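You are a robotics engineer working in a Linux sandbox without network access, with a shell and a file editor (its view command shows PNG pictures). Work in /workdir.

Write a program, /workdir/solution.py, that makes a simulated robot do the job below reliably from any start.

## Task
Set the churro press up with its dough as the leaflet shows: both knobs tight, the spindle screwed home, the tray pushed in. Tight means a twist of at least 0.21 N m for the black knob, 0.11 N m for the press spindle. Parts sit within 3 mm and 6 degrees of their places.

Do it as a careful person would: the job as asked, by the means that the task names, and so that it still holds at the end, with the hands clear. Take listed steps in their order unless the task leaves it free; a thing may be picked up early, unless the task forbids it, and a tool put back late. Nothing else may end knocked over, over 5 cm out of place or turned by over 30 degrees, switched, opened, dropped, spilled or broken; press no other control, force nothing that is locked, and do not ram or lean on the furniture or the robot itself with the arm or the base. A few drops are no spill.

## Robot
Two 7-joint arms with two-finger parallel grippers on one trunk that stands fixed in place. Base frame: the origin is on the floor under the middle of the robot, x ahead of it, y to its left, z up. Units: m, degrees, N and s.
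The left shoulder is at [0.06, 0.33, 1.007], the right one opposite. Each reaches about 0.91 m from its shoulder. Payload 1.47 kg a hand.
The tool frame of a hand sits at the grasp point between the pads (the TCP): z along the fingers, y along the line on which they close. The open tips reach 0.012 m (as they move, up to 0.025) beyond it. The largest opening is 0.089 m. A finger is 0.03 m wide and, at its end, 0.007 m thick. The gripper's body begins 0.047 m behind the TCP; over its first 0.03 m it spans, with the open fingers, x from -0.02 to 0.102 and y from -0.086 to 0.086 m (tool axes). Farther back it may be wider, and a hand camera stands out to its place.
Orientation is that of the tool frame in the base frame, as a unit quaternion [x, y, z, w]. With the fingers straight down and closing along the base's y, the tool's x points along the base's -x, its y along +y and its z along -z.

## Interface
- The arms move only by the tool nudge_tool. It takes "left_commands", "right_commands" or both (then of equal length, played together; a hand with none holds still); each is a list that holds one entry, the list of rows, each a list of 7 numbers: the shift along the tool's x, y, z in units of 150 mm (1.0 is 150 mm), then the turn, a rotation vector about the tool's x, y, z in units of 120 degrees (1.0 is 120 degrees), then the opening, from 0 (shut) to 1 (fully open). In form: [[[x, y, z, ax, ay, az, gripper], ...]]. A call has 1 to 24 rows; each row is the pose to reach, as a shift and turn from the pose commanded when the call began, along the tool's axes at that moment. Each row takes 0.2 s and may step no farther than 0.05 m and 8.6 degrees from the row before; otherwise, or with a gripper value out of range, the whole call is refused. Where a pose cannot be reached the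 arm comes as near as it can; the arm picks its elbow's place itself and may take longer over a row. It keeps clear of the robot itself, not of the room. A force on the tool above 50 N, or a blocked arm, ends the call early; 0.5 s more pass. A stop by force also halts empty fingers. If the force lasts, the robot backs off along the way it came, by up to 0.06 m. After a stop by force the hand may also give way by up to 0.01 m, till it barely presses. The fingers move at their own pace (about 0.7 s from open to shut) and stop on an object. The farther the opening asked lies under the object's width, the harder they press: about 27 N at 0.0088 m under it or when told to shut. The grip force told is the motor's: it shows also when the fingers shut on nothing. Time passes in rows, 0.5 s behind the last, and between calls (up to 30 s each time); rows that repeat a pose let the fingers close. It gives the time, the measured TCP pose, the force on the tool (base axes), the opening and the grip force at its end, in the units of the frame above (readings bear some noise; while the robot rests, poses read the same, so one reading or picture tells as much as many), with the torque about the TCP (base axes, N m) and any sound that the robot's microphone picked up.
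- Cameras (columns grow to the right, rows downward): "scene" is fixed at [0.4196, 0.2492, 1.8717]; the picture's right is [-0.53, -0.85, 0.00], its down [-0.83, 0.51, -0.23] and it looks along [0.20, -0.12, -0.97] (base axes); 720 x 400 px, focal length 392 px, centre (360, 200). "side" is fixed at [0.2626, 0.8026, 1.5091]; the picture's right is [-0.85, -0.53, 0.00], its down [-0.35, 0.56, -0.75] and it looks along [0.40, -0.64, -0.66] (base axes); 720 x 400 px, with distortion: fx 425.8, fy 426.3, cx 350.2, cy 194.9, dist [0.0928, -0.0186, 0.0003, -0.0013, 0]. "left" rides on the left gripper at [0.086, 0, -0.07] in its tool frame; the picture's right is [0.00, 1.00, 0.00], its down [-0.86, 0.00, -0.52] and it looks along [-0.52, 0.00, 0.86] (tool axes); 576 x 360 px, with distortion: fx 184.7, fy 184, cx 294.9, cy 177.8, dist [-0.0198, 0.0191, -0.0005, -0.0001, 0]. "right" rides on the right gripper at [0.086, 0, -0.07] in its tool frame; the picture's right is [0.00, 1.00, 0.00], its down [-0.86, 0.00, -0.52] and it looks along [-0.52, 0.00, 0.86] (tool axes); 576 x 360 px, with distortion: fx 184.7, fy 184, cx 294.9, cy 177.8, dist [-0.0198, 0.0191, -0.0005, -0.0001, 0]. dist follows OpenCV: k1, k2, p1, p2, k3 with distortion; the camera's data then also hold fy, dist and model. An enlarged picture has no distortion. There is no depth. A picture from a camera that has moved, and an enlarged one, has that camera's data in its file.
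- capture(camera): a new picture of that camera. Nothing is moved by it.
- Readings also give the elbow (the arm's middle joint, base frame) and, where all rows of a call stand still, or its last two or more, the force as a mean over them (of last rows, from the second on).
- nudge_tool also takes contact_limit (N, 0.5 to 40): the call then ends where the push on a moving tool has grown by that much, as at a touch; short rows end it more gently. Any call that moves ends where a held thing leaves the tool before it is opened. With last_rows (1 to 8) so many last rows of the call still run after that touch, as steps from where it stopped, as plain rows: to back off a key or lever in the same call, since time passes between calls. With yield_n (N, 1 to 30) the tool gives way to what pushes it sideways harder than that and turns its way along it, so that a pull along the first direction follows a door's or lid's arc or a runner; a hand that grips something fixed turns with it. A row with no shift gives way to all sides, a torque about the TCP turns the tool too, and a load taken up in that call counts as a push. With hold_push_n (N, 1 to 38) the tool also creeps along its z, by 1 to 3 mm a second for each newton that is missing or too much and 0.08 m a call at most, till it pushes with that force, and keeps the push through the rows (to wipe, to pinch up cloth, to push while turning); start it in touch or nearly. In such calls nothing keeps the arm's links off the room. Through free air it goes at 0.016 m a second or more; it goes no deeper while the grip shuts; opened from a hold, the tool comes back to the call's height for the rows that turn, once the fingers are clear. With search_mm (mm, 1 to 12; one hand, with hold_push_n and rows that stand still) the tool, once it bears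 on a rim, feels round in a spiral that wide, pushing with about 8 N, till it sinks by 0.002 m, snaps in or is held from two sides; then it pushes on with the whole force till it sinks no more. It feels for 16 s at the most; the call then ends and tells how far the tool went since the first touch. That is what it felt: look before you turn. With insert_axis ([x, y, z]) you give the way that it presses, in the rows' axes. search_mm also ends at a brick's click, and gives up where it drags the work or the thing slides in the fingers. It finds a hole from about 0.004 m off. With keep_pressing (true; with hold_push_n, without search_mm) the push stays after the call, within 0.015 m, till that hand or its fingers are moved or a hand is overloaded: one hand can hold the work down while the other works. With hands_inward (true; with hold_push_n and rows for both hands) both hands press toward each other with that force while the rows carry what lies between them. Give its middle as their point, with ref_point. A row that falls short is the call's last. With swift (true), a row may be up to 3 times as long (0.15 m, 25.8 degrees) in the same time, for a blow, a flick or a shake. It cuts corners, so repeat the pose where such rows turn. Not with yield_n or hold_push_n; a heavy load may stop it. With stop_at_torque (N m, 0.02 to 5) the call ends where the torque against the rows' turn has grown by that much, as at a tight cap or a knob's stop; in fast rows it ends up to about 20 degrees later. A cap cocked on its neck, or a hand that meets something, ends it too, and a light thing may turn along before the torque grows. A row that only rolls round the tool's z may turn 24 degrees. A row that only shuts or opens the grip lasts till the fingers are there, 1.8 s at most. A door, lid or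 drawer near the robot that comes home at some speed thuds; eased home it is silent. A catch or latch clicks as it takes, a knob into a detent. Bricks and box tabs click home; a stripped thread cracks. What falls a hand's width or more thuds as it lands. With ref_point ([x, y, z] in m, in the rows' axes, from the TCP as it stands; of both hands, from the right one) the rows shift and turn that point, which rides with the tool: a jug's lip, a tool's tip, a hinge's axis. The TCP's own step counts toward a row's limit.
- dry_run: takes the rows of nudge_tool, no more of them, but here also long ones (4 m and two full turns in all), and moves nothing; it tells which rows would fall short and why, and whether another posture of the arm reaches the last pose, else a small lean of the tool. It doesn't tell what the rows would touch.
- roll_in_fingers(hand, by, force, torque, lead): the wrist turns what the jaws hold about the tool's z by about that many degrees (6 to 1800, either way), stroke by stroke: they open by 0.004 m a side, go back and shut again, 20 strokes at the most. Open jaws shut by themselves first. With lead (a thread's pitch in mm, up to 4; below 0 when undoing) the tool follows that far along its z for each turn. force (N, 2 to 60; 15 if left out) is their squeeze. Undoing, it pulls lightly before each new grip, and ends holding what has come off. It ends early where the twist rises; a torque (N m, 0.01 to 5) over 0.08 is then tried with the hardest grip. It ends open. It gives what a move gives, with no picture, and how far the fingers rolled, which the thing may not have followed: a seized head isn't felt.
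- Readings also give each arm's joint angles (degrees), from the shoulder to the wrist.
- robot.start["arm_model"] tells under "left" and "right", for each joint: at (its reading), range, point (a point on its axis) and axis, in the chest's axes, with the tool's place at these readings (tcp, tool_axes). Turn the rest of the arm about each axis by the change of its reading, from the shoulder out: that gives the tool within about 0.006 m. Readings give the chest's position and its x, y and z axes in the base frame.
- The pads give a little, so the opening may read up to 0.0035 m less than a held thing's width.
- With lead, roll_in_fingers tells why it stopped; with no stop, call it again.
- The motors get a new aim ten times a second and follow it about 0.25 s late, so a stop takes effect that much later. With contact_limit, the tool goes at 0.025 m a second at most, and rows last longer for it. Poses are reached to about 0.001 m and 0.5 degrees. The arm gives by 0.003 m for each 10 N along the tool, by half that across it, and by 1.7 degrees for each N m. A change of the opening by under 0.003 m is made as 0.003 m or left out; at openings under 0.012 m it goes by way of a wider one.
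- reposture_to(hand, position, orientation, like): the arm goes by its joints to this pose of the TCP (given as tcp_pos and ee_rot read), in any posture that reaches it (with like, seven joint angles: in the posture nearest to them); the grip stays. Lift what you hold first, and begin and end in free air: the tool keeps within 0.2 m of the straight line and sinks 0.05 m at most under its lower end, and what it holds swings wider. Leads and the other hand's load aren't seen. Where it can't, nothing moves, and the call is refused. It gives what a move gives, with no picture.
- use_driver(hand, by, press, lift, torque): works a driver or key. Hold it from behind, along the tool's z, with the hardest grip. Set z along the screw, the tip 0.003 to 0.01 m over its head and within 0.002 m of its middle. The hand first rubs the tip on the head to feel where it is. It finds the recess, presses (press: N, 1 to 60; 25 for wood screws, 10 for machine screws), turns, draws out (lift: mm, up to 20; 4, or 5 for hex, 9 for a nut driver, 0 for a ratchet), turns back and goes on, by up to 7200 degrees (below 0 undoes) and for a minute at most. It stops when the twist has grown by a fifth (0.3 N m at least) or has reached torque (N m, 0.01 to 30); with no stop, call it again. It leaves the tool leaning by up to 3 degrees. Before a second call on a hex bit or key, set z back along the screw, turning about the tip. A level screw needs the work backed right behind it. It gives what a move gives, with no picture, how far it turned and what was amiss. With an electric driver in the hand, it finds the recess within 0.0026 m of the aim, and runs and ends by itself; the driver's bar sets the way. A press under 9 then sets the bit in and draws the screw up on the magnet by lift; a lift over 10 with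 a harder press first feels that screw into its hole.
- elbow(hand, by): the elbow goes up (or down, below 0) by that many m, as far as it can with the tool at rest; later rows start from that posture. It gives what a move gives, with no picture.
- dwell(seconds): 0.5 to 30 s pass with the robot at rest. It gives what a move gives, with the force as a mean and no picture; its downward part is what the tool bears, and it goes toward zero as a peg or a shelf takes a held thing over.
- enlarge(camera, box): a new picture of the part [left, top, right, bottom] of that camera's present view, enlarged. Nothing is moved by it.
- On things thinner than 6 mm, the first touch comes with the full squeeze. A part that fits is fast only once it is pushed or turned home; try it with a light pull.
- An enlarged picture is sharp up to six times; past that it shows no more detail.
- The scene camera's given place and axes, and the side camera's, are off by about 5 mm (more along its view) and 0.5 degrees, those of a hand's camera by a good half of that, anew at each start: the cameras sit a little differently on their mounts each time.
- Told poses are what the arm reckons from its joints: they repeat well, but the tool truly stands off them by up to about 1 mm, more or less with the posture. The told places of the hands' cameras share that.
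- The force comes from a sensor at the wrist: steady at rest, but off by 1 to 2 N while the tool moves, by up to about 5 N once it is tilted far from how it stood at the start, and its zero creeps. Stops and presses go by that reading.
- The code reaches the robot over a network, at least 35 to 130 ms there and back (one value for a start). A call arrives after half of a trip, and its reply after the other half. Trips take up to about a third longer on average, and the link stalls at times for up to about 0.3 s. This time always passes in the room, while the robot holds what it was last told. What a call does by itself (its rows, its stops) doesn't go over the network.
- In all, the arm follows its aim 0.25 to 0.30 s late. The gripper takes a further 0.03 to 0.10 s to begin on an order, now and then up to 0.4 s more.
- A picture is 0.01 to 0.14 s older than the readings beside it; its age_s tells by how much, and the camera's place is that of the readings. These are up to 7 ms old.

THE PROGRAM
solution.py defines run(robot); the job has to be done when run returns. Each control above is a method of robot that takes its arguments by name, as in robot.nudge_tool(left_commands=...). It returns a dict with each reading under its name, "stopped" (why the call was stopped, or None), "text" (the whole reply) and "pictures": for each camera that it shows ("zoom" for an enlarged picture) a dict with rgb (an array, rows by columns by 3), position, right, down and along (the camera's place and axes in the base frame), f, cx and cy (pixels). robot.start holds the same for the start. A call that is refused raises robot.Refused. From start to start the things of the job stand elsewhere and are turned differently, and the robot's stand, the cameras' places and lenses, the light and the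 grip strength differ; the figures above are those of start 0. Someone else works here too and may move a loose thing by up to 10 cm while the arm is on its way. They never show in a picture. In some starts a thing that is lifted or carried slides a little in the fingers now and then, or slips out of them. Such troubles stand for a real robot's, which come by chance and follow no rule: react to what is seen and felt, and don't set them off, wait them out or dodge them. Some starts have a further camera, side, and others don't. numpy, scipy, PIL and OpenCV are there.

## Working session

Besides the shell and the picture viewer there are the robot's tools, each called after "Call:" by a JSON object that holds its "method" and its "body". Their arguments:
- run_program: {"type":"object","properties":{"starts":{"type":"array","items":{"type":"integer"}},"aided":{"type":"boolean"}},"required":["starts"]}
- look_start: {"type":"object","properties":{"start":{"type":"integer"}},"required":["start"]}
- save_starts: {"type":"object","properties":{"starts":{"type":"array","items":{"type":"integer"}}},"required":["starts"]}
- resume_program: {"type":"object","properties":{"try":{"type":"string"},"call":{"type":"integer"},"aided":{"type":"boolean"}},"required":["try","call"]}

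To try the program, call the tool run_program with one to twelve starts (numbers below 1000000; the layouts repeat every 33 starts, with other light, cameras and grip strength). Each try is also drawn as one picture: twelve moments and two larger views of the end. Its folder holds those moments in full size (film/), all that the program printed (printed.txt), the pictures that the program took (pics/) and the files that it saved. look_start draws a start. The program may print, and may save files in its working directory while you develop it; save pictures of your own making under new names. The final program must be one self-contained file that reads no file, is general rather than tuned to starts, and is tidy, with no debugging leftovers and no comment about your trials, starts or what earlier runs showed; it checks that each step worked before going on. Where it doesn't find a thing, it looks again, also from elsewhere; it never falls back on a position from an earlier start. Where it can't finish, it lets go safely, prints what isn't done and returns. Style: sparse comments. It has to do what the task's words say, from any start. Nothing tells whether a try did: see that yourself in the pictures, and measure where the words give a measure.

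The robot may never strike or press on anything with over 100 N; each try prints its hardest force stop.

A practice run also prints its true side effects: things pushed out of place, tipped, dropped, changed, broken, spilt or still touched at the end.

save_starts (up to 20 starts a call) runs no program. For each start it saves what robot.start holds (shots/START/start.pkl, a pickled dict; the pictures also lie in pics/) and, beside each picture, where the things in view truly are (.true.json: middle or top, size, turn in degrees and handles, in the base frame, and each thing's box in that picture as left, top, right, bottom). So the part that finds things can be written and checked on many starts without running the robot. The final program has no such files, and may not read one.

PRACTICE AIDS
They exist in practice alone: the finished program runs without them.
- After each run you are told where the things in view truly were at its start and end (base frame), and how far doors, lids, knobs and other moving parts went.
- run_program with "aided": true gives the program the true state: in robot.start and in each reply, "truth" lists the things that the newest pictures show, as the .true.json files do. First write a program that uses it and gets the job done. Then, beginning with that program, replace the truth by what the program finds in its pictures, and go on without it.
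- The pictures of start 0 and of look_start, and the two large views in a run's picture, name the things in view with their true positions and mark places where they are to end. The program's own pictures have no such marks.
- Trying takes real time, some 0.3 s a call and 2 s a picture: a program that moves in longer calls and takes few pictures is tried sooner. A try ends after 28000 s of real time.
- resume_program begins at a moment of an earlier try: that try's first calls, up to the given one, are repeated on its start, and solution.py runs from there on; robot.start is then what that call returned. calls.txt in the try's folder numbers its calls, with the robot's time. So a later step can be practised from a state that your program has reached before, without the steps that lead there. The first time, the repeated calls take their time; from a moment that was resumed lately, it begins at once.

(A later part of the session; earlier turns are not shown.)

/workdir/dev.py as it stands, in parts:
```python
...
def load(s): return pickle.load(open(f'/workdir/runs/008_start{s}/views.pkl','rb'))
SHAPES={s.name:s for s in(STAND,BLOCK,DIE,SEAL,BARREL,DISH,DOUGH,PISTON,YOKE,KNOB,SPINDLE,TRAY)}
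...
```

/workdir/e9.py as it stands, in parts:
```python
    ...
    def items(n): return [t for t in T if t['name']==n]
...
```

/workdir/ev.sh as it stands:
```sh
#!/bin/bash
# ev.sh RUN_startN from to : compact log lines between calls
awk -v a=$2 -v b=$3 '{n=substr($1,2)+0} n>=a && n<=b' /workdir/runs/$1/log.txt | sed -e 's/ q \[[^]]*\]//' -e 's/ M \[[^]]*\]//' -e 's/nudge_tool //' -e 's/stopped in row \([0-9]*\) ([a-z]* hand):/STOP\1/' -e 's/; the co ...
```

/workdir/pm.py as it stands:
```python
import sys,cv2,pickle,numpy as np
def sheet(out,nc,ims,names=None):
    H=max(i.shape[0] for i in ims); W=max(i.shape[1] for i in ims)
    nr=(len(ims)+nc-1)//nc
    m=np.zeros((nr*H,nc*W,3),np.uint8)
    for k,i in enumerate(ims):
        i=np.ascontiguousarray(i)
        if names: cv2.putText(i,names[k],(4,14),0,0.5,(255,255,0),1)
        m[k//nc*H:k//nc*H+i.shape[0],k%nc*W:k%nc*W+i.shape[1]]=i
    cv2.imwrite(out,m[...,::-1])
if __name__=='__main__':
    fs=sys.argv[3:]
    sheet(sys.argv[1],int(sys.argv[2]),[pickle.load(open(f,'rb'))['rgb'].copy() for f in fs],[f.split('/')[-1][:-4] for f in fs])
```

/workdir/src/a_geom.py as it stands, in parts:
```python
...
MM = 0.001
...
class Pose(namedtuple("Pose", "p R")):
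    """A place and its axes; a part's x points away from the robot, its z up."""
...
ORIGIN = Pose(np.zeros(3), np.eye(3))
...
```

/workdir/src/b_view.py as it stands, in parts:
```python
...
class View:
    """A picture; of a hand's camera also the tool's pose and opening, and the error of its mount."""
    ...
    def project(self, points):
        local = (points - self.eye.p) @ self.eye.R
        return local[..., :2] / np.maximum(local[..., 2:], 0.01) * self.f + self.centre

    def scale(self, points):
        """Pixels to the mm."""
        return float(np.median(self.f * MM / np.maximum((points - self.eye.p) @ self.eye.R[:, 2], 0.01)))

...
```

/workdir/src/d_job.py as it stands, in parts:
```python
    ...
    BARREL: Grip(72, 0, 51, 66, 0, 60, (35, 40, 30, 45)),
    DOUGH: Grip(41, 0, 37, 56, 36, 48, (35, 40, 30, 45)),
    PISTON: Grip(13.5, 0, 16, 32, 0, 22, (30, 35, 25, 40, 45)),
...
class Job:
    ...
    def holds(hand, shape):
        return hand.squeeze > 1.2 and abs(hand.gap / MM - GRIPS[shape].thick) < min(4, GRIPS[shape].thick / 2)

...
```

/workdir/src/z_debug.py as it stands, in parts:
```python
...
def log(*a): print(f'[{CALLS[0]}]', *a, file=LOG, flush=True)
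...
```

Call:
{"method": "run_program", "body": {"starts": [33,35,37,39,42,44,45,47,49,52], "aided": true}}

```text
start 33: the program ran to its end; ended at 307 s after 232 calls; force stops 0; side effects: churro spindle on the floor; picture: runs/028_start33/film.png
truly, at the start (base frame, m): press stand middle [0.705, 0.122, 0.84], turned -89.0 degrees; star die middle [0.681, 0.407, 0.771], turned -95.0 degrees; barrel seal middle [0.686, 0.546, 0.742], turned -106.0 degrees; press barrel middle [0.558, 0.255, 0.79], turned -105.0 degrees; chilled dough middle [0.648, -0.345, 0.773], turned -51.0 degrees; press piston middle [0.549, 0.428, 0.755], turned -65.0 degrees; press yoke middle [0.819, -0.208, 0.753], turned -113.0 degrees; catch tray middle [0.659, -0.055, 0.75], turned -79.0 degrees; black knob middle [0.576, -0.218, 0.751], turned -83.0 degrees; black knob middle [0.644, -0.191, 0.751], turned -83.0 degrees; press spindle middle [0.673, 0.307, 0.796], turned -95.0 degrees; dough dish middle [0.648, -0.345, 0.743], turned -51.0 degrees
truly, at the end (base frame, m): press stand middle [0.705, 0.122, 0.84], turned -89.0 degrees; star die middle [0.777, 0.297, 0.757], turned 15.0 degrees; barrel seal middle [0.731, 0.503, 0.742], turned 10.0 degrees; press barrel middle [0.642, 0.24, 0.765], turned -95.0 degrees; chilled dough middle [0.717, -0.308, 0.76], turned 160.0 degrees; press piston middle [0.563, 0.334, 0.755], turned -53.0 degrees; press yoke middle [0.812, -0.201, 0.759], turned -111.0 degrees; catch tray middle [0.659, -0.055, 0.75], turned -79.0 degrees; black knob middle [0.649, -0.211, 0.751], turned -100.0 degrees; black knob middle [0.769, -0.197, 0.752], turned -131.0 degrees; press spindle middle [0.283, 0.526, 0.016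], turned 114.0 degrees; dough dish middle [0.647, -0.345, 0.743], turned -51.0 degrees; parts block middle [0.68, 0.357, 0.755], turned -95.0 degrees

start 35: the program ran to its end; ended at 339 s after 246 calls; force stops 0; side effects: none; picture: runs/028_start35/film.png
truly, at the start (base frame, m): press stand middle [0.656, 0.078, 0.84], turned -84.0 degrees; star die middle [0.834, 0.429, 0.771], turned -104.0 degrees; barrel seal middle [0.689, 0.536, 0.742], turned -58.0 degrees; press barrel middle [0.62, 0.275, 0.79], turned -69.0 degrees; chilled dough middle [0.607, -0.294, 0.773], turned -99.0 degrees; press piston middle [0.7, 0.412, 0.755], turned -92.0 degrees; press yoke middle [0.74, -0.238, 0.753], turned -81.0 degrees; catch tray middle [0.619, -0.089, 0.75], turned -93.0 degrees; black knob middle [0.576, -0.195, 0.751], turned -62.0 degrees; black knob middle [0.659, -0.176, 0.751], turned -98.0 degrees; press spindle middle [0.809, 0.332, 0.796], turned -104.0 degrees
truly, at the end (base frame, m): press stand middle [0.656, 0.078, 0.84], turned -84.0 degrees; star die middle [0.833, 0.43, 0.771], turned -102.0 degrees; barrel seal middle [0.707, 0.491, 0.742], turned -58.0 degrees; press barrel middle [0.621, 0.278, 0.79], turned -68.0 degrees; chilled dough middle [0.685, -0.356, 0.769], turned -172.0 degrees; press piston middle [0.694, 0.436, 0.755], turned -98.0 degrees; press yoke middle [0.737, -0.238, 0.753], turned -82.0 degrees; catch tray middle [0.619, -0.089, 0.75], turned -93.0 degrees; black knob middle [0.65, -0.165, 0.756], turned -108.0 degrees; black knob middle [0.724, -0.131, 0.751], turned -4.0 degrees; press spindle middle [0.809, 0.332, 0.796], turned -118.0 degrees; dough dish middle [0.607, -0.293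, 0.743], turned -98.0 degrees

start 37: the program ran to its end; ended at 333 s after 251 calls; force stops 0; side effects: churro seal on the floor; churro spindle was dropped, not set down; churro die was dropped, not set down; churro barrel was dropped, not set down; picture: runs/028_start37/film.png
truly, at the start (base frame, m): press stand middle [0.686, 0.117, 0.84], turned -117.0 degrees; star die middle [0.759, 0.487, 0.771], turned -103.0 degrees; barrel seal middle [0.546, 0.417, 0.742], turned -93.0 degrees; press barrel middle [0.622, 0.287, 0.79], turned -77.0 degrees; chilled dough middle [0.677, -0.293, 0.773], turned -114.0 degrees; press piston middle [0.646, 0.411, 0.755], turned -71.0 degrees; press yoke middle [0.794, -0.205, 0.753], turned -75.0 degrees; catch tray middle [0.64, -0.083, 0.75], turned -98.0 degrees; black knob middle [0.582, -0.199, 0.751], turned -72.0 degrees; black knob middle [0.695, -0.18, 0.751], turned -97.0 degrees; press spindle middle [0.737, 0.389, 0.796], turned -103.0 degrees
truly, at the end (base frame, m): press stand middle [0.686, 0.117, 0.84], turned -117.0 degrees; star die middle [0.758, 0.49, 0.771], turned -106.0 degrees; barrel seal middle [0.677, 0.224, 0.002], turned -109.0 degrees; press barrel middle [0.72, 0.26, 0.766], turned 65.0 degrees; chilled dough middle [0.728, -0.337, 0.763], turned -131.0 degrees; press piston middle [0.594, 0.345, 0.755], turned -13.0 degrees; press yoke middle [0.795, -0.205, 0.753], turned -75.0 degrees; catch tray middle [0.64, -0.083, 0.75], turned -98.0 degrees; black knob middle [0.625, -0.157, 0.751], turned -146.0 degrees; black knob middle [0.756, -0.112, 0.756], turned -21.0 degrees; press spindle middle [0.738, 0.391, 0.796], turned -95.0 degrees; dough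 dish middle [0.678, -0.294, 0.743], turned -115.0 degrees; parts block middle [0.749, 0.44, 0.755], turned -101.0 degrees

start 39: the program ran to its end; ended at 327 s after 249 calls; force stops 0; side effects: none; picture: runs/028_start39/film.png
truly, at the start (base frame, m): press stand middle [0.7, 0.09, 0.84], turned -103.0 degrees; star die middle [0.728, 0.485, 0.771], turned -110.0 degrees; barrel seal middle [0.561, 0.457, 0.742], turned -119.0 degrees; press barrel middle [0.668, 0.266, 0.79], turned -103.0 degrees; chilled dough middle [0.595, -0.319, 0.773], turned -107.0 degrees; press piston middle [0.566, 0.314, 0.755], turned -98.0 degrees; press yoke middle [0.738, -0.254, 0.753], turned -113.0 degrees; catch tray middle [0.756, -0.106, 0.75], turned -83.0 degrees; black knob middle [0.571, -0.103, 0.751], turned -79.0 degrees; black knob middle [0.579, -0.178, 0.751], turned -85.0 degrees; press spindle middle [0.693, 0.392, 0.796], turned -110.0 degrees
truly, at the end (base frame, m): press stand middle [0.7, 0.09, 0.84], turned -103.0 degrees; star die middle [0.727, 0.487, 0.771], turned -111.0 degrees; barrel seal middle [0.564, 0.444, 0.742], turned -120.0 degrees; press barrel middle [0.759, 0.22, 0.766], turned -117.0 degrees; chilled dough middle [0.609, -0.318, 0.773], turned -100.0 degrees; press piston middle [0.57, 0.317, 0.755], turned 2.0 degrees; press yoke middle [0.812, -0.277, 0.753], turned -115.0 degrees; catch tray middle [0.756, -0.105, 0.75], turned -83.0 degrees; black knob middle [0.67, -0.062, 0.755], turned 50.0 degrees; black knob middle [0.753, -0.169, 0.751], turned 91.0 degrees; press spindle middle [0.687, 0.394, 0.796], turned -109.0 degrees; dough dish middle [0.598, -0.319, 0.743], turned -107.0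 degrees; parts block middle [0.709, 0.44, 0.755], turned -112.0 degrees

start 42: the program ran to its end; ended at 324 s after 248 calls; force stops 0; side effects: churro barrel was dropped, not set down; churro die was dropped, not set down; churro dough was dropped, not set down; picture: runs/028_start42/film.png
truly, at the start (base frame, m): press stand middle [0.712, 0.12, 0.84], turned -72.0 degrees; star die middle [0.734, 0.462, 0.771], turned -99.0 degrees; barrel seal middle [0.618, 0.476, 0.742], turned -105.0 degrees; press barrel middle [0.559, 0.198, 0.79], turned -82.0 degrees; chilled dough middle [0.66, -0.327, 0.773], turned -83.0 degrees; press piston middle [0.563, 0.299, 0.755], turned -75.0 degrees; press yoke middle [0.794, -0.215, 0.753], turned -120.0 degrees; catch tray middle [0.716, -0.068, 0.75], turned -88.0 degrees; black knob middle [0.55, -0.121, 0.751], turned -77.0 degrees; black knob middle [0.699, -0.21, 0.751], turned -94.0 degrees; press spindle middle [0.718, 0.364, 0.796], turned -99.0 degrees; dough dish middle [0.66, -0.327, 0.743], turned -83.0 degrees
truly, at the end (base frame, m): press stand middle [0.712, 0.12, 0.84], turned -72.0 degrees; star die middle [0.735, 0.46, 0.771], turned -99.0 degrees; barrel seal middle [0.628, 0.418, 0.742], turned -109.0 degrees; press barrel middle [0.668, 0.269, 0.766], turned -58.0 degrees; chilled dough middle [0.674, -0.233, 0.769], turned 18.0 degrees; press piston middle [0.556, 0.325, 0.755], turned -79.0 degrees; press yoke middle [0.796, -0.209, 0.753], turned -115.0 degrees; catch tray middle [0.719, -0.068, 0.75], turned -87.0 degrees; black knob middle [0.6, -0.119, 0.751], turned -53.0 degrees; black knob middle [0.798, -0.356, 0.753], turned 168.0 degrees;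 press spindle middle [0.718, 0.362, 0.796], turned -111.0 degrees; dough dish middle [0.659, -0.328, 0.743], turned -83.0 degrees; parts block middle [0.727, 0.412, 0.755], turned -100.0 degrees

start 44: the program ran to its end; ended at 319 s after 240 calls; force stops 0; side effects: churro barrel was dropped, not set down; churro spindle was dropped, not set down; churro yoke was dropped, not set down; picture: runs/028_start44/film.png
truly, at the start (base frame, m): press stand middle [0.666, 0.116, 0.84], turned -124.0 degrees; star die middle [0.77, 0.463, 0.771], turned -122.0 degrees; barrel seal middle [0.616, 0.482, 0.742], turned -99.0 degrees; press barrel middle [0.612, 0.317, 0.79], turned -63.0 degrees; chilled dough middle [0.601, -0.337, 0.773], turned -116.0 degrees; press piston middle [0.624, 0.408, 0.755], turned -89.0 degrees; press yoke middle [0.81, -0.161, 0.753], turned -64.0 degrees; catch tray middle [0.616, -0.094, 0.75], turned -96.0 degrees; black knob middle [0.557, -0.184, 0.751], turned -74.0 degrees; black knob middle [0.642, -0.192, 0.751], turned -114.0 degrees; press spindle middle [0.717, 0.379, 0.796], turned -122.0 degrees; dough dish middle [0.601, -0.337, 0.743], turned -116.0 degrees
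truly, at the end (base frame, m): press stand middle [0.666, 0.116, 0.84], turned -124.0 degrees; star die middle [0.77, 0.464, 0.771], turned -124.0 degrees; barrel seal middle [0.678, 0.555, 0.742], turned -99.0 degrees; press barrel middle [0.66, 0.419, 0.766], turned -30.0 degrees; chilled dough middle [0.619, -0.269, 0.76], turned 161.0 degrees; press piston middle [0.573, 0.447, 0.755], turned -39.0 degrees; press yoke middle [0.805, -0.163, 0.753], turned -68.0 degrees; catch tray middle [0.616, -0.094, 0.75], turned -96.0 degrees; black knob middle [0.675, -0.166, 0.755], turned -172.0 degrees; black knob middle [0.717, -0.163, 0.751], turned -28.0 degrees; press spindle middle [0.717, 0.378, 0.796], turned -134.0 degrees; dough dish middle [0.601, -0.338, 0.743], turned -116.0 degrees; parts block middle [0.744, 0.421, 0.755], turned -122.0 degrees

start 45: the program ran to its end; ended at 276 s after 206 calls; force stops 0; side effects: none; picture: runs/028_start45/film.png
truly, at the start (base frame, m): press stand middle [0.741, 0.09, 0.84], turned -82.0 degrees; star die middle [0.681, 0.398, 0.771], turned -94.0 degrees; barrel seal middle [0.669, 0.526, 0.742], turned -122.0 degrees; press barrel middle [0.565, 0.286, 0.79], turned -99.0 degrees; chilled dough middle [0.612, -0.332, 0.773], turned -106.0 degrees; press piston middle [0.544, 0.424, 0.755], turned -86.0 degrees; press yoke middle [0.768, -0.262, 0.753], turned -56.0 degrees; catch tray middle [0.717, -0.085, 0.75], turned -90.0 degrees; black knob middle [0.621, -0.238, 0.751], turned -123.0 degrees; black knob middle [0.553, -0.105, 0.751], turned -72.0 degrees; press spindle middle [0.673, 0.298, 0.796], turned -94.0 degrees; parts block middle [0.677, 0.348, 0.755], turned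 -94.0 degrees
truly, at the end (base frame, m):

start 47: the program ran to its end; ended at 257 s after 190 calls; force stops 0; side effects: none; picture: runs/028_start47/film.png
truly, at the start (base frame, m): press stand middle [0.732, 0.11, 0.84], turned -104.0 degrees; star die middle [0.759, 0.454, 0.771], turned -114.0 degrees; barrel seal middle [0.606, 0.5, 0.742], turned -89.0 degrees; press barrel middle [0.572, 0.193, 0.79], turned -64.0 degrees; chilled dough middle [0.627, -0.283, 0.773], turned -62.0 degrees; press piston middle [0.587, 0.343, 0.755], turned -97.0 degrees; press yoke middle [0.776, -0.271, 0.753], turned -111.0 degrees; catch tray middle [0.605, -0.095, 0.75], turned -97.0 degrees; black knob middle [0.582, -0.183, 0.751], turned -77.0 degrees; black knob middle [0.644, -0.183, 0.751], turned -83.0 degrees; press spindle middle [0.718, 0.363, 0.796], turned -114.0 degrees; dough dish middle [0.627, -0.283, 0.743], turned -62.0 degrees
truly, at the end (base frame, m):

start 49: the program ran to its end; ended at 317 s after 233 calls; force stops 0; side effects: churro barrel on the floor; churro dough on the floor; churro barrel was dropped, not set down; churro yoke was dropped, not set down; churro spindle was dropped, not set down; churro dough was dropped, not set down; picture: runs/028_start49/film.png
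truly, at the start (base frame, m): press stand middle [0.677, 0.07, 0.84], turned -90.0 degrees; star die middle [0.693, 0.437, 0.771], turned -58.0 degrees; barrel seal middle [0.585, 0.477, 0.742], turned -90.0 degrees; press barrel middle [0.695, 0.234, 0.79], turned -78.0 degrees; chilled dough middle [0.644, -0.271, 0.773], turned -86.0 degrees; press piston middle [0.583, 0.401, 0.755], turned -119.0 degrees; press yoke middle [0.8, -0.168, 0.753], turned -102.0 degrees; catch tray middle [0.614, -0.107, 0.75], turned -89.0 degrees; black knob middle [0.547, -0.208, 0.751], turned -98.0 degrees; black knob middle [0.681, -0.189, 0.751], turned -111.0 degrees; press spindle middle [0.745, 0.352, 0.796], turned -58.0 degrees
truly, at the end (base frame, m):

start 52: the program ran to its end; ended at 280 s after 210 calls; force stops 0; side effects: none; picture: runs/028_start52/film.png
truly, at the start (base frame, m): press stand middle [0.709, 0.08, 0.84], turned -91.0 degrees; star die middle [0.716, 0.399, 0.771], turned -79.0 degrees; barrel seal middle [0.68, 0.532, 0.742], turned -112.0 degrees; press barrel middle [0.593, 0.287, 0.79], turned -97.0 degrees; chilled dough middle [0.668, -0.306, 0.773], turned -94.0 degrees; press piston middle [0.582, 0.401, 0.755], turned -85.0 degrees; press yoke middle [0.823, -0.202, 0.753], turned -89.0 degrees; catch tray middle [0.636, -0.103, 0.75], turned -86.0 degrees; black knob middle [0.563, -0.202, 0.751], turned -90.0 degrees; black knob middle [0.74, -0.201, 0.751], turned -66.0 degrees; press spindle middle [0.735, 0.301, 0.796], turned -79.0 degrees; dough dish middle [0.668, -0.306, 0.743], turned -94.0 degrees
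truly, at the end (base frame, m): press stand middle [0.709, 0.08, 0.84], turned -91.0 degrees; star die middle [0.716, 0.4, 0.771], turned -79.0 degrees; barrel seal middle [0.716, 0.4, 0.777], turned 135.0 degrees; press barrel middle [0.571, 0.393, 0.765], turned 134.0 degrees; chilled dough middle [0.668, -0.306, 0.773], turned -93.0 degrees; press piston middle [0.562, 0.444, 0.755], turned -85.0 degrees; press yoke middle [0.815, -0.202, 0.753], turned -93.0 degrees; catch tray middle [0.636, -0.103, 0.75], turned -86.0 degrees; black knob middle [0.563, -0.202, 0.751], turned -90.0 degrees; black knob middle [0.767, -0.027, 0.756], turned -91.0 degrees; press spindle middle [0.734, 0.298, 0.796], turned -40.0 degrees; dough dish middle [0.668, -0.306, 0.743], turned -94.0 degrees; parts block middle [0.726, 0.35, 0.755], turned -79.0 degrees
```

```bash
cd /workdir && python3 - <<'E'
import glob,re,collections
D=collections.defaultdict(list)
for f in sorted(glob.glob('runs/028_*/log.txt')):
    s=f.split('start')[1].split('/')[0]
    for l in open(f):
        w=l.split()
        if len(w)>2 and w[1]=='DROP':
            if w[4]=='unseen': D[w[3]].append(f'{s}:unseen')
            else: D[w[3]].append(f'{s}:h{w[5]} d{w[7]} t{w[9]} z{round(float(w[10].strip("[,"))*1000-740)}')
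        if len(w)>2 and w[1]=='ERR': print(s,l[:150].strip())
        if len(w)>2 and w[1]=='GRIP' and w[2] in('dough','seal'): D['g'+w[2]].append(f'{float(w[3]):.1f}/{w[4]}')
for k,v in D.items(): print(k,' | '.join(v))
E
```

```text
33 [20] ERR 0 <run_path>.Retry: the piston is not where it was
33 [117] ERR 4 <run_path>.Retry: the left hand did not get there (None)
44 [47] ERR 1 <run_path>.Retry: the seal is not where it was
47 [80] ERR 3 <run_path>.Retry: the left hand did not get there (stopped in row 5 (left hand): the held thing left the tool; the commanded pose is now th
49 [111] ERR 3 <run_path>.Retry: the left hand did not get there (None)
49 [187] ERR 6 <run_path>.Retry: the fingers missed the dough
52 [70] ERR 2 <run_path>.Retry: the fingers missed the die
52 [170] ERR 6 <run_path>.Retry: the dough has left the fingers
52 [184] ERR 7 <run_path>.Retry: the knob is not where it was
gseal 5.3/23.1 | 4.8/20.9 | 5.3/26.3 | 5.2/24.5 | 5.3/26.6 | 5.1/26.3 | 5.1/25.0 | 5.2/26.8 | 5.3/26.7
seal 33:h203 d71 t180 z0 | 35:h107 d47 t0 z0 | 37:h155 d232 t0 z-740 | 39:h59 d13 t0 z0 | 42:h131 d57 t0 z0 | 45:unseen | 47:unseen | 49:h131 d71 t180 z0 | 52:h179 d140 t180 z35
die 33:h131 d153 t0 z0 | 35:h83 d3 t0 z14 | 37:h131 d4 t0 z14 | 39:h83 d10 t0 z14 | 42:h155 d12 t0 z14 | 44:h131 d4 t0 z14 | 45:unseen | 47:unseen | 49:h107 d10 t0 z14
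barrel 33:h179 d93 t90 z-6 | 35:h59 d1 t0 z0 | 37:h155 d99 t90 z-8 | 39:h107 d97 t90 z-4 | 42:h131 d131 t90 z-8 | 44:h131 d113 t90 z-3 | 45:unseen | 49:h203 d535 t90 z-750 | 52:h59 d114 t90 z-5
spindle 33:h155 d445 t78 z-768 | 35:h131 d7 t0 z4 | 37:h131 d3 t0 z4 | 39:h107 d5 t5 z2 | 42:h83 d9 t0 z4 | 44:h155 d9 t0 z4 | 45:unseen | 47:unseen | 49:h155 d236 t78 z-27 | 52:h203 d7 t5 z2
knob 33:h155 d126 t153 z-3 | 33:h83 d73 t180 z0 | 35:h59 d75 t180 z0 | 35:h59 d85 t90 z0 | 37:h131 d68 t180 z0 | 37:h59 d104 t90 z-5 | 39:h59 d115 t90 z0 | 39:h155 d172 t180 z0 | 42:h203 d176 t60 z-11 | 42:h179 d56 t180 z0 | 44:h107 d88 t180 z0 | 44:h107 d109 t90 z0 | 45:unseen | 45:unseen | 47:unseen | 47:unseen | 49:h131 d312 t90 z-6 | 49:h59 d81 t172 z4 | 52:h203 d175 t0 z0
gdough 36.1/3.0 | 36.4/1.7 | 36.4/2.2 | 36.9/2.3 | 36.7/2.1 | 36.8/2.3 | 35.5/2.6 | 36.8/2.4 | 36.7/2.9
dough 33:h83 d83 t90 z-7 | 35:h107 d98 t180 z0 | 37:h83 d68 t98 z-4 | 39:h179 d18 t0 z4 | 42:h203 d92 t180 z0 | 44:h131 d76 t90 z-4 | 45:unseen | 47:unseen
yoke 33:h107 d15 t13 z-3 | 35:h83 d6 t0 z0 | 37:h107 d5 t0 z0 | 39:h131 d81 t180 z0 | 42:h83 d17 t0 z0 | 44:h203 d7 t0 z0 | 45:unseen | 47:unseen | 49:unseen | 52:h131 d4 t0 z0
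piston 35:h59 d9 t0 z0 | 37:h203 d91 t180 z0 | 39:h179 d4 t130 z-17 | 42:h107 d19 t0 z0 | 44:h179 d11 t0 z0 | 45:h131 d28 t0 z0 | 47:unseen | 49:h83 d42 t0 z0 | 52:h131 d27 t0 z0
```

```bash
cd /workdir && bash ev.sh 028_start49 105 111 130; echo; bash ev.sh 028_start49 183 187 130; echo;  bash ev.sh 028_start52 166 170 130; echo; bash ev.sh 028_start33 17 20 130; bash ev.sh 028_start44 44 47 130; bash ev.sh 028_start45 46 56 130
```

```text
[105] T [0.148,0.255,0.025] 4.0 90 [-0.01,0.06]
[105] DROP 3 barrel from 203 moved 535 tilt 90 [-0.01,0.06] [0.148,0.255,0.025]
[106] l [ 133.5 433.9 1009.7] F [-0.5 -0.3 -0.1] gap 59.6 0.0 
[107] l [ 133.5 437.3 1009.9] F [-0.9 -0.6 -0.1] gap 59.6 0.1 
[109] l [ 131.8 433.9 1009.8] F [-0.9 -0.5 -0.1] gap 59.6 0.0 
[110] l [ 131.8 434. 1009.8] F [-0.8 -0.5 -0.1] gap 59.6 0.2 
[111] l [ 131.8 434. 1009.8] F [-0.9 -0.5 -0.1] gap 59.6 0.0 
[111] ERR 3 <run_path>.Retry: the left hand did not get there (None)

[183] T [0.644,-0.271,0.773] -86.0 0 [0.744,0.802]
[183] FIT f053_dough loose fit match 0.83 [ 643.43 -273.19 744.35] h-0.0 t0.0 d [-0.42 -0.54 0.77]
[184] r [ 642.6 -273.3 835.7] F [-0.4 0.5 -0.2] gap 56.4 0.0 
[185] r [ 641.8 -273.1 813.5] F [-0.5 0.6 0.2] gap 56.4 0.1 cl5 
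[186] FIT f054_dough loose fit match 0.90 [ 643.24 -273.19 744.19] h-0.0 t0.0 d [-0.19 -0. 0.62]
[187] r [ 641.6 -273.1 812.8] F [-0.5 0.4 -0.7] gap 36.4 0.6 STOP2 the held thing left the tool
[187] T [0.644,-0.272,0.773] -86.0 0 [0.744,0.802]
[187] ERR 6 <run_path>.Retry: the fingers missed the dough

[166] r [ 666.6 -305.1 837. ] F [-0.3 -0.1 -0.3] gap 56.0 0.2 
[166] T [0.668,-0.306,0.773] -94.0 0 [0.744,0.802]
[167] r [ 666.9 -305.1 813. ] F [-0.2 -0.5 0. ] gap 56.0 0.0 cl5 
[168] FIT f050_dough loose fit match 0.96 [ 668.27 -305.21 744.41] h-0.0 t0.0 d [-0.03 -0.19 0.53]
[169] r [ 666.4 -305.2 812.5] F [-0.4 -0.6 0. ] gap 36.7 2.9 STOP2 the held thing left the tool
[169] T [0.669,-0.306,0.773] -94.0 0 [0.744,0.802]
[169] GRIP dough 36.7 2.9
[170] r [ 666.3 -305.1 847.8] F [ 0. -0.5 -1. ] gap 36.5 1.2 
[170] T [0.668,-0.306,0.808] -94.0 0 [0.779,0.837]
[170] ERR 6 <run_path>.Retry: the dough has left the fingers

[17] l [ 449.8 405.9 1009.9] F [-0.2 -0.1 0.5] gap 32.3 0.0 
[17] T [0.549,0.428,0.755] -65.0 0 [0.74,0.77]
[18] l [549.6 427.6 999.9] F [-0.5 -0.1 0.6] gap 32.3 0.0 
[19] l [549.7 427.5 818.7] F [-0.3 -0.1 0.5] gap 32.3 0.0 
[19] T [0.584,0.378,0.755] -64.0 0 [0.74,0.77]
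[20] T [0.593,0.366,0.755] -63.0 0 [0.74,0.77]
[20] FIT f013_piston loose fit match 0.02 [547.07 422.82 739.83] h-0.0 t0.0 d [-2.01 -4.99 0. ]
[20] ERR 0 <run_path>.Retry: the piston is not where it was
[44] l [ 520.3 454.6 1010. ] F [-0.7 -0.4 -0.6] gap 18.3 0.1 
[44] T [0.616,0.482,0.742] -99.0 0 [0.74,0.745]
[45] l [606.7 504.8 999.3] F [-0.7 0.1 -0.7] gap 18.3 0.1 
[46] l [607.7 503.5 794.2] F [-0.7 0.6 -0.5] gap 18.3 0.0 
[46] T [0.672,0.549,0.742] -99.0 0 [0.74,0.745]
[47] FIT f019_seal loose fit match 0.09 [615.45 496.23 739.98] h-0.0 t0.0 d [-1.4 15.39 0.02]
[47] ERR 1 <run_path>.Retry: the seal is not where it was
[46] T [0.669,0.526,0.742] -122.0 0 [0.74,0.745]
[46] FIT f017_seal loose fit match 0.94 [669.81 526.33 739.94] h-0.0 t0.0 d [-1.35 0.3 0.09]
[47] l [664.4 501.6 778.9] F [0.2 1. 0.3] gap 17.9 0.1 
[48] l [664.5 501.8 769.5] F [0.2 0.8 0.1] gap 17.9 0.0 cl5 
[49] FIT f018_seal loose fit match 0.96 [669.54 526.37 739.95] h-0.0 t0.0 d [-0.27 0.04 0.1 ]
[50] l [664.4 501.6 770.2] F [0.4 0.9 1.5] gap 5.1 26.3 
[50] T [0.669,0.526,0.743] -121.0 0 [0.74,0.745]
[50] GRIP seal 5.1000000000000005 26.3
[51] l [663.9 501.2 804.3] F [0.5 1. 0. ] gap 5.1 26.2 
[51] T [0.668,0.526,0.777] -121.0 0 [0.774,0.779]
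[52] FIT f019_seal fitted level match 0.95 [669.22 526.38 774.37] h-5.1 t0.1 d [0.19 0.41 0.41]
[52] FIT f020_seal fitted refine match 0.95 [669.17 526.55 773.95] h-5.1 t0.0 d [0.13 0.58 0. ]
[53] l [663.4 501.7 996.9] F [0.6 1.1 0.1] gap 9.9 0.1 ['heard: thud']
[53] T [0.69,0.491,0.752] -92.0 161 [0.737,0.767]
[54] l [663.9 501.7 996.4] F [ 0.2 0.7 -0.2] gap 60.0 0.1 
[55] l [ 663.5 501.5 1020.5] F [0.2 0.9 0. ] gap 60.0 0.1 
[56] dwell l [ 663.5 501.6 1020.5] F [ 0.3 1. -0.1] gap 60.0 0.0 {'seconds': 3} 
```

View /workdir/runs/028_start45/film.png

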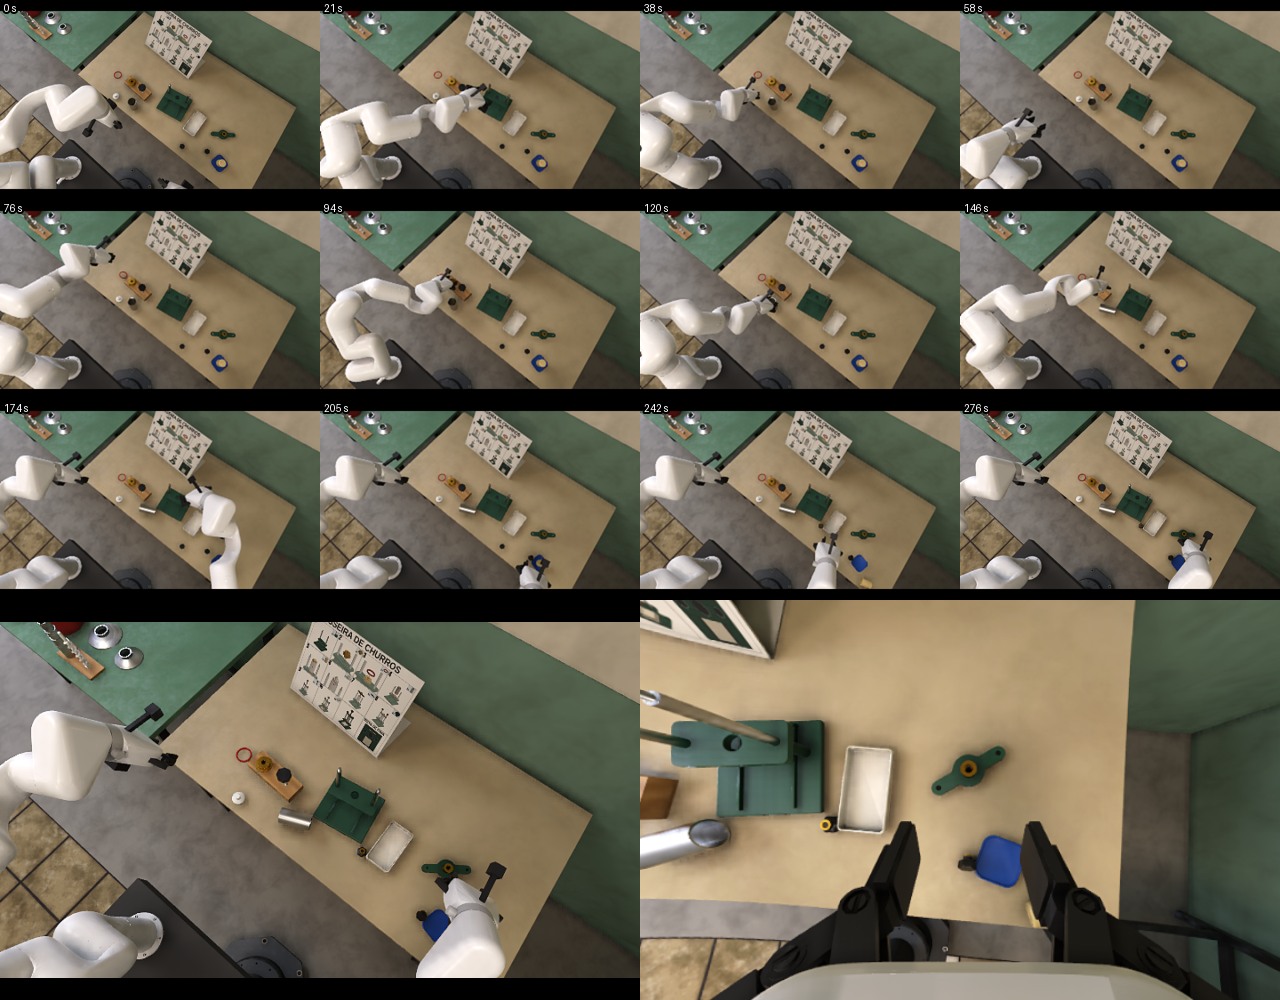

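```bash
cd /workdir && sed -i 's/DOUGH: Grip(41, 0, 37, 56, 36, 48,/DOUGH: Grip(41, 0, 36, 56, 35, 48,/; s/return hand.squeeze > 1.2 and abs/return hand.squeeze > 0.8 and abs/' src/d_job.py && cat >> dev.py <<'E'
def drop(s,k):
    d=pickle.load(open(f'/workdir/runs/028_start{s}/drop{k}.pkl','rb')); V=[]
    for w in d['views']:
        v=View(w['picture'],ORIGIN,Pose(*w['tool']),w['gap']); v.eye=Pose(*w['eye']); V.append(v)
    d['V']=V; d['shape']=SHAPES[d['name']]; d['others']=[(SHAPES[a],Pose(*b)) for a,b in d['scenery']]; d['id']=f'{s}.{k}'
    return d
def drops(names=None,full=True):
    for f in sorted(glob.glob('/workdir/runs/028_start*/drop*.pkl')):
        s,k=f.split('start')[1].split('/')[0],f[-5]
        if names and dict(zip('012345678','piston seal die barrel spindle knob dough knob yoke'.split()))[k] not in names: continue
        d=drop(s,k)
        if (len(d['V'])==5 and d['mine'][0]['centre'][2]>0.7) or not full: yield d
gam=lambda v:(255*(v.picture['rgb']/255.)**0.8).astype(np.uint8)
E
python3 - <<'E'
from dev import *
ims=[];names=[]
for d in drops():
    t=d['mine'][0]
    if t['tilt']>10 or d['name']=='die' and t['foot_top_z'][0]<.745:
        ims.append(cv2.resize(gam(d['V'][4])[:,68:508],(220,180),interpolation=cv2.INTER_AREA)); names.append(f"{d['id']} t{t['tilt']}")
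sheet('/tmp/m.png',6,ims,names); print(len(ims)); print(d['mine'])
E
```

```text
31
[{'name': 'press yoke', 'centre': [0.815, -0.202, 0.753], 'size': [0.15, 0.057, 0.026], 'yaw': -93.0, 'tilt': 0, 'foot_top_z': [0.74, 0.766]}]
```

View /tmp/m.png

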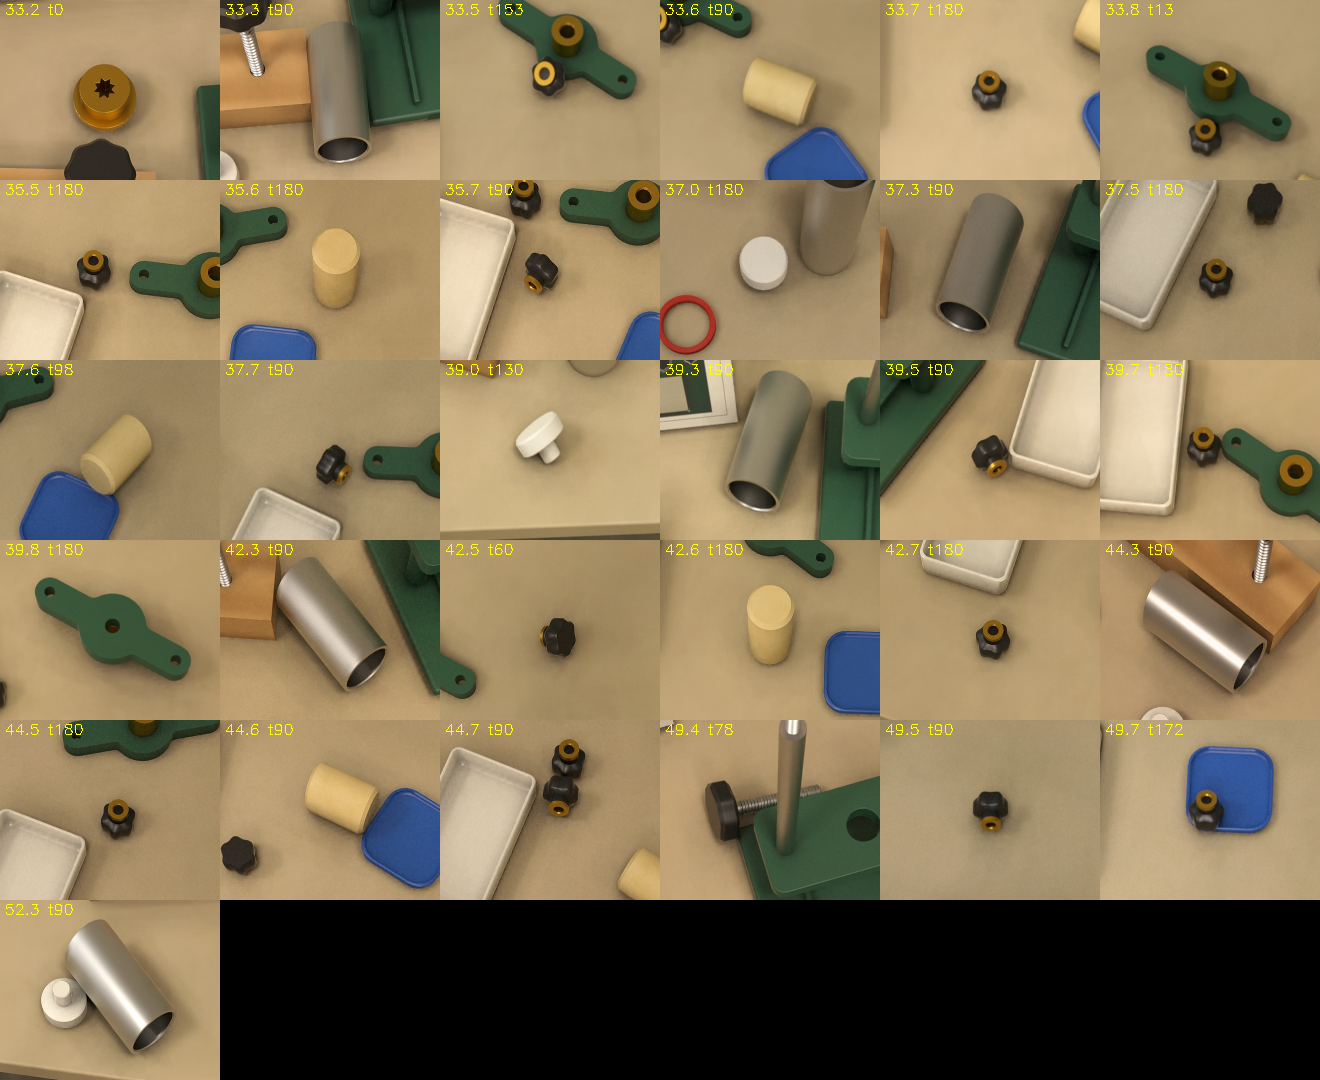

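```bash
cd /workdir && python3 - <<'E'
from dev import *
ims=[];names=[]
for s,k,i,r in((37,7,4,.022),(39,5,2,.022),(35,7,3,.022),(42,5,4,.022),(33,7,4,.022),(44,6,3,.045),(39,3,4,.06),(44,3,3,.06)):
    d=drop(s,k); v=d['V'][i]; c=np.array(d['mine'][0]['centre']); u=v.project(c[None])[0]; R=r/MM*v.scale(c[None])
    M=np.array([[160/R,0,160-u[0]*160/R],[0,160/R,160-u[1]*160/R]])
    ims.append(cv2.warpAffine((255*(v.picture['rgb']/255.)**0.6).astype(np.uint8),M,(320,320),flags=cv2.INTER_CUBIC)); names.append(f"{d['id']} {r}")
sheet('/tmp/m.png',4,ims,names)
E
```

```text
(no output)
```

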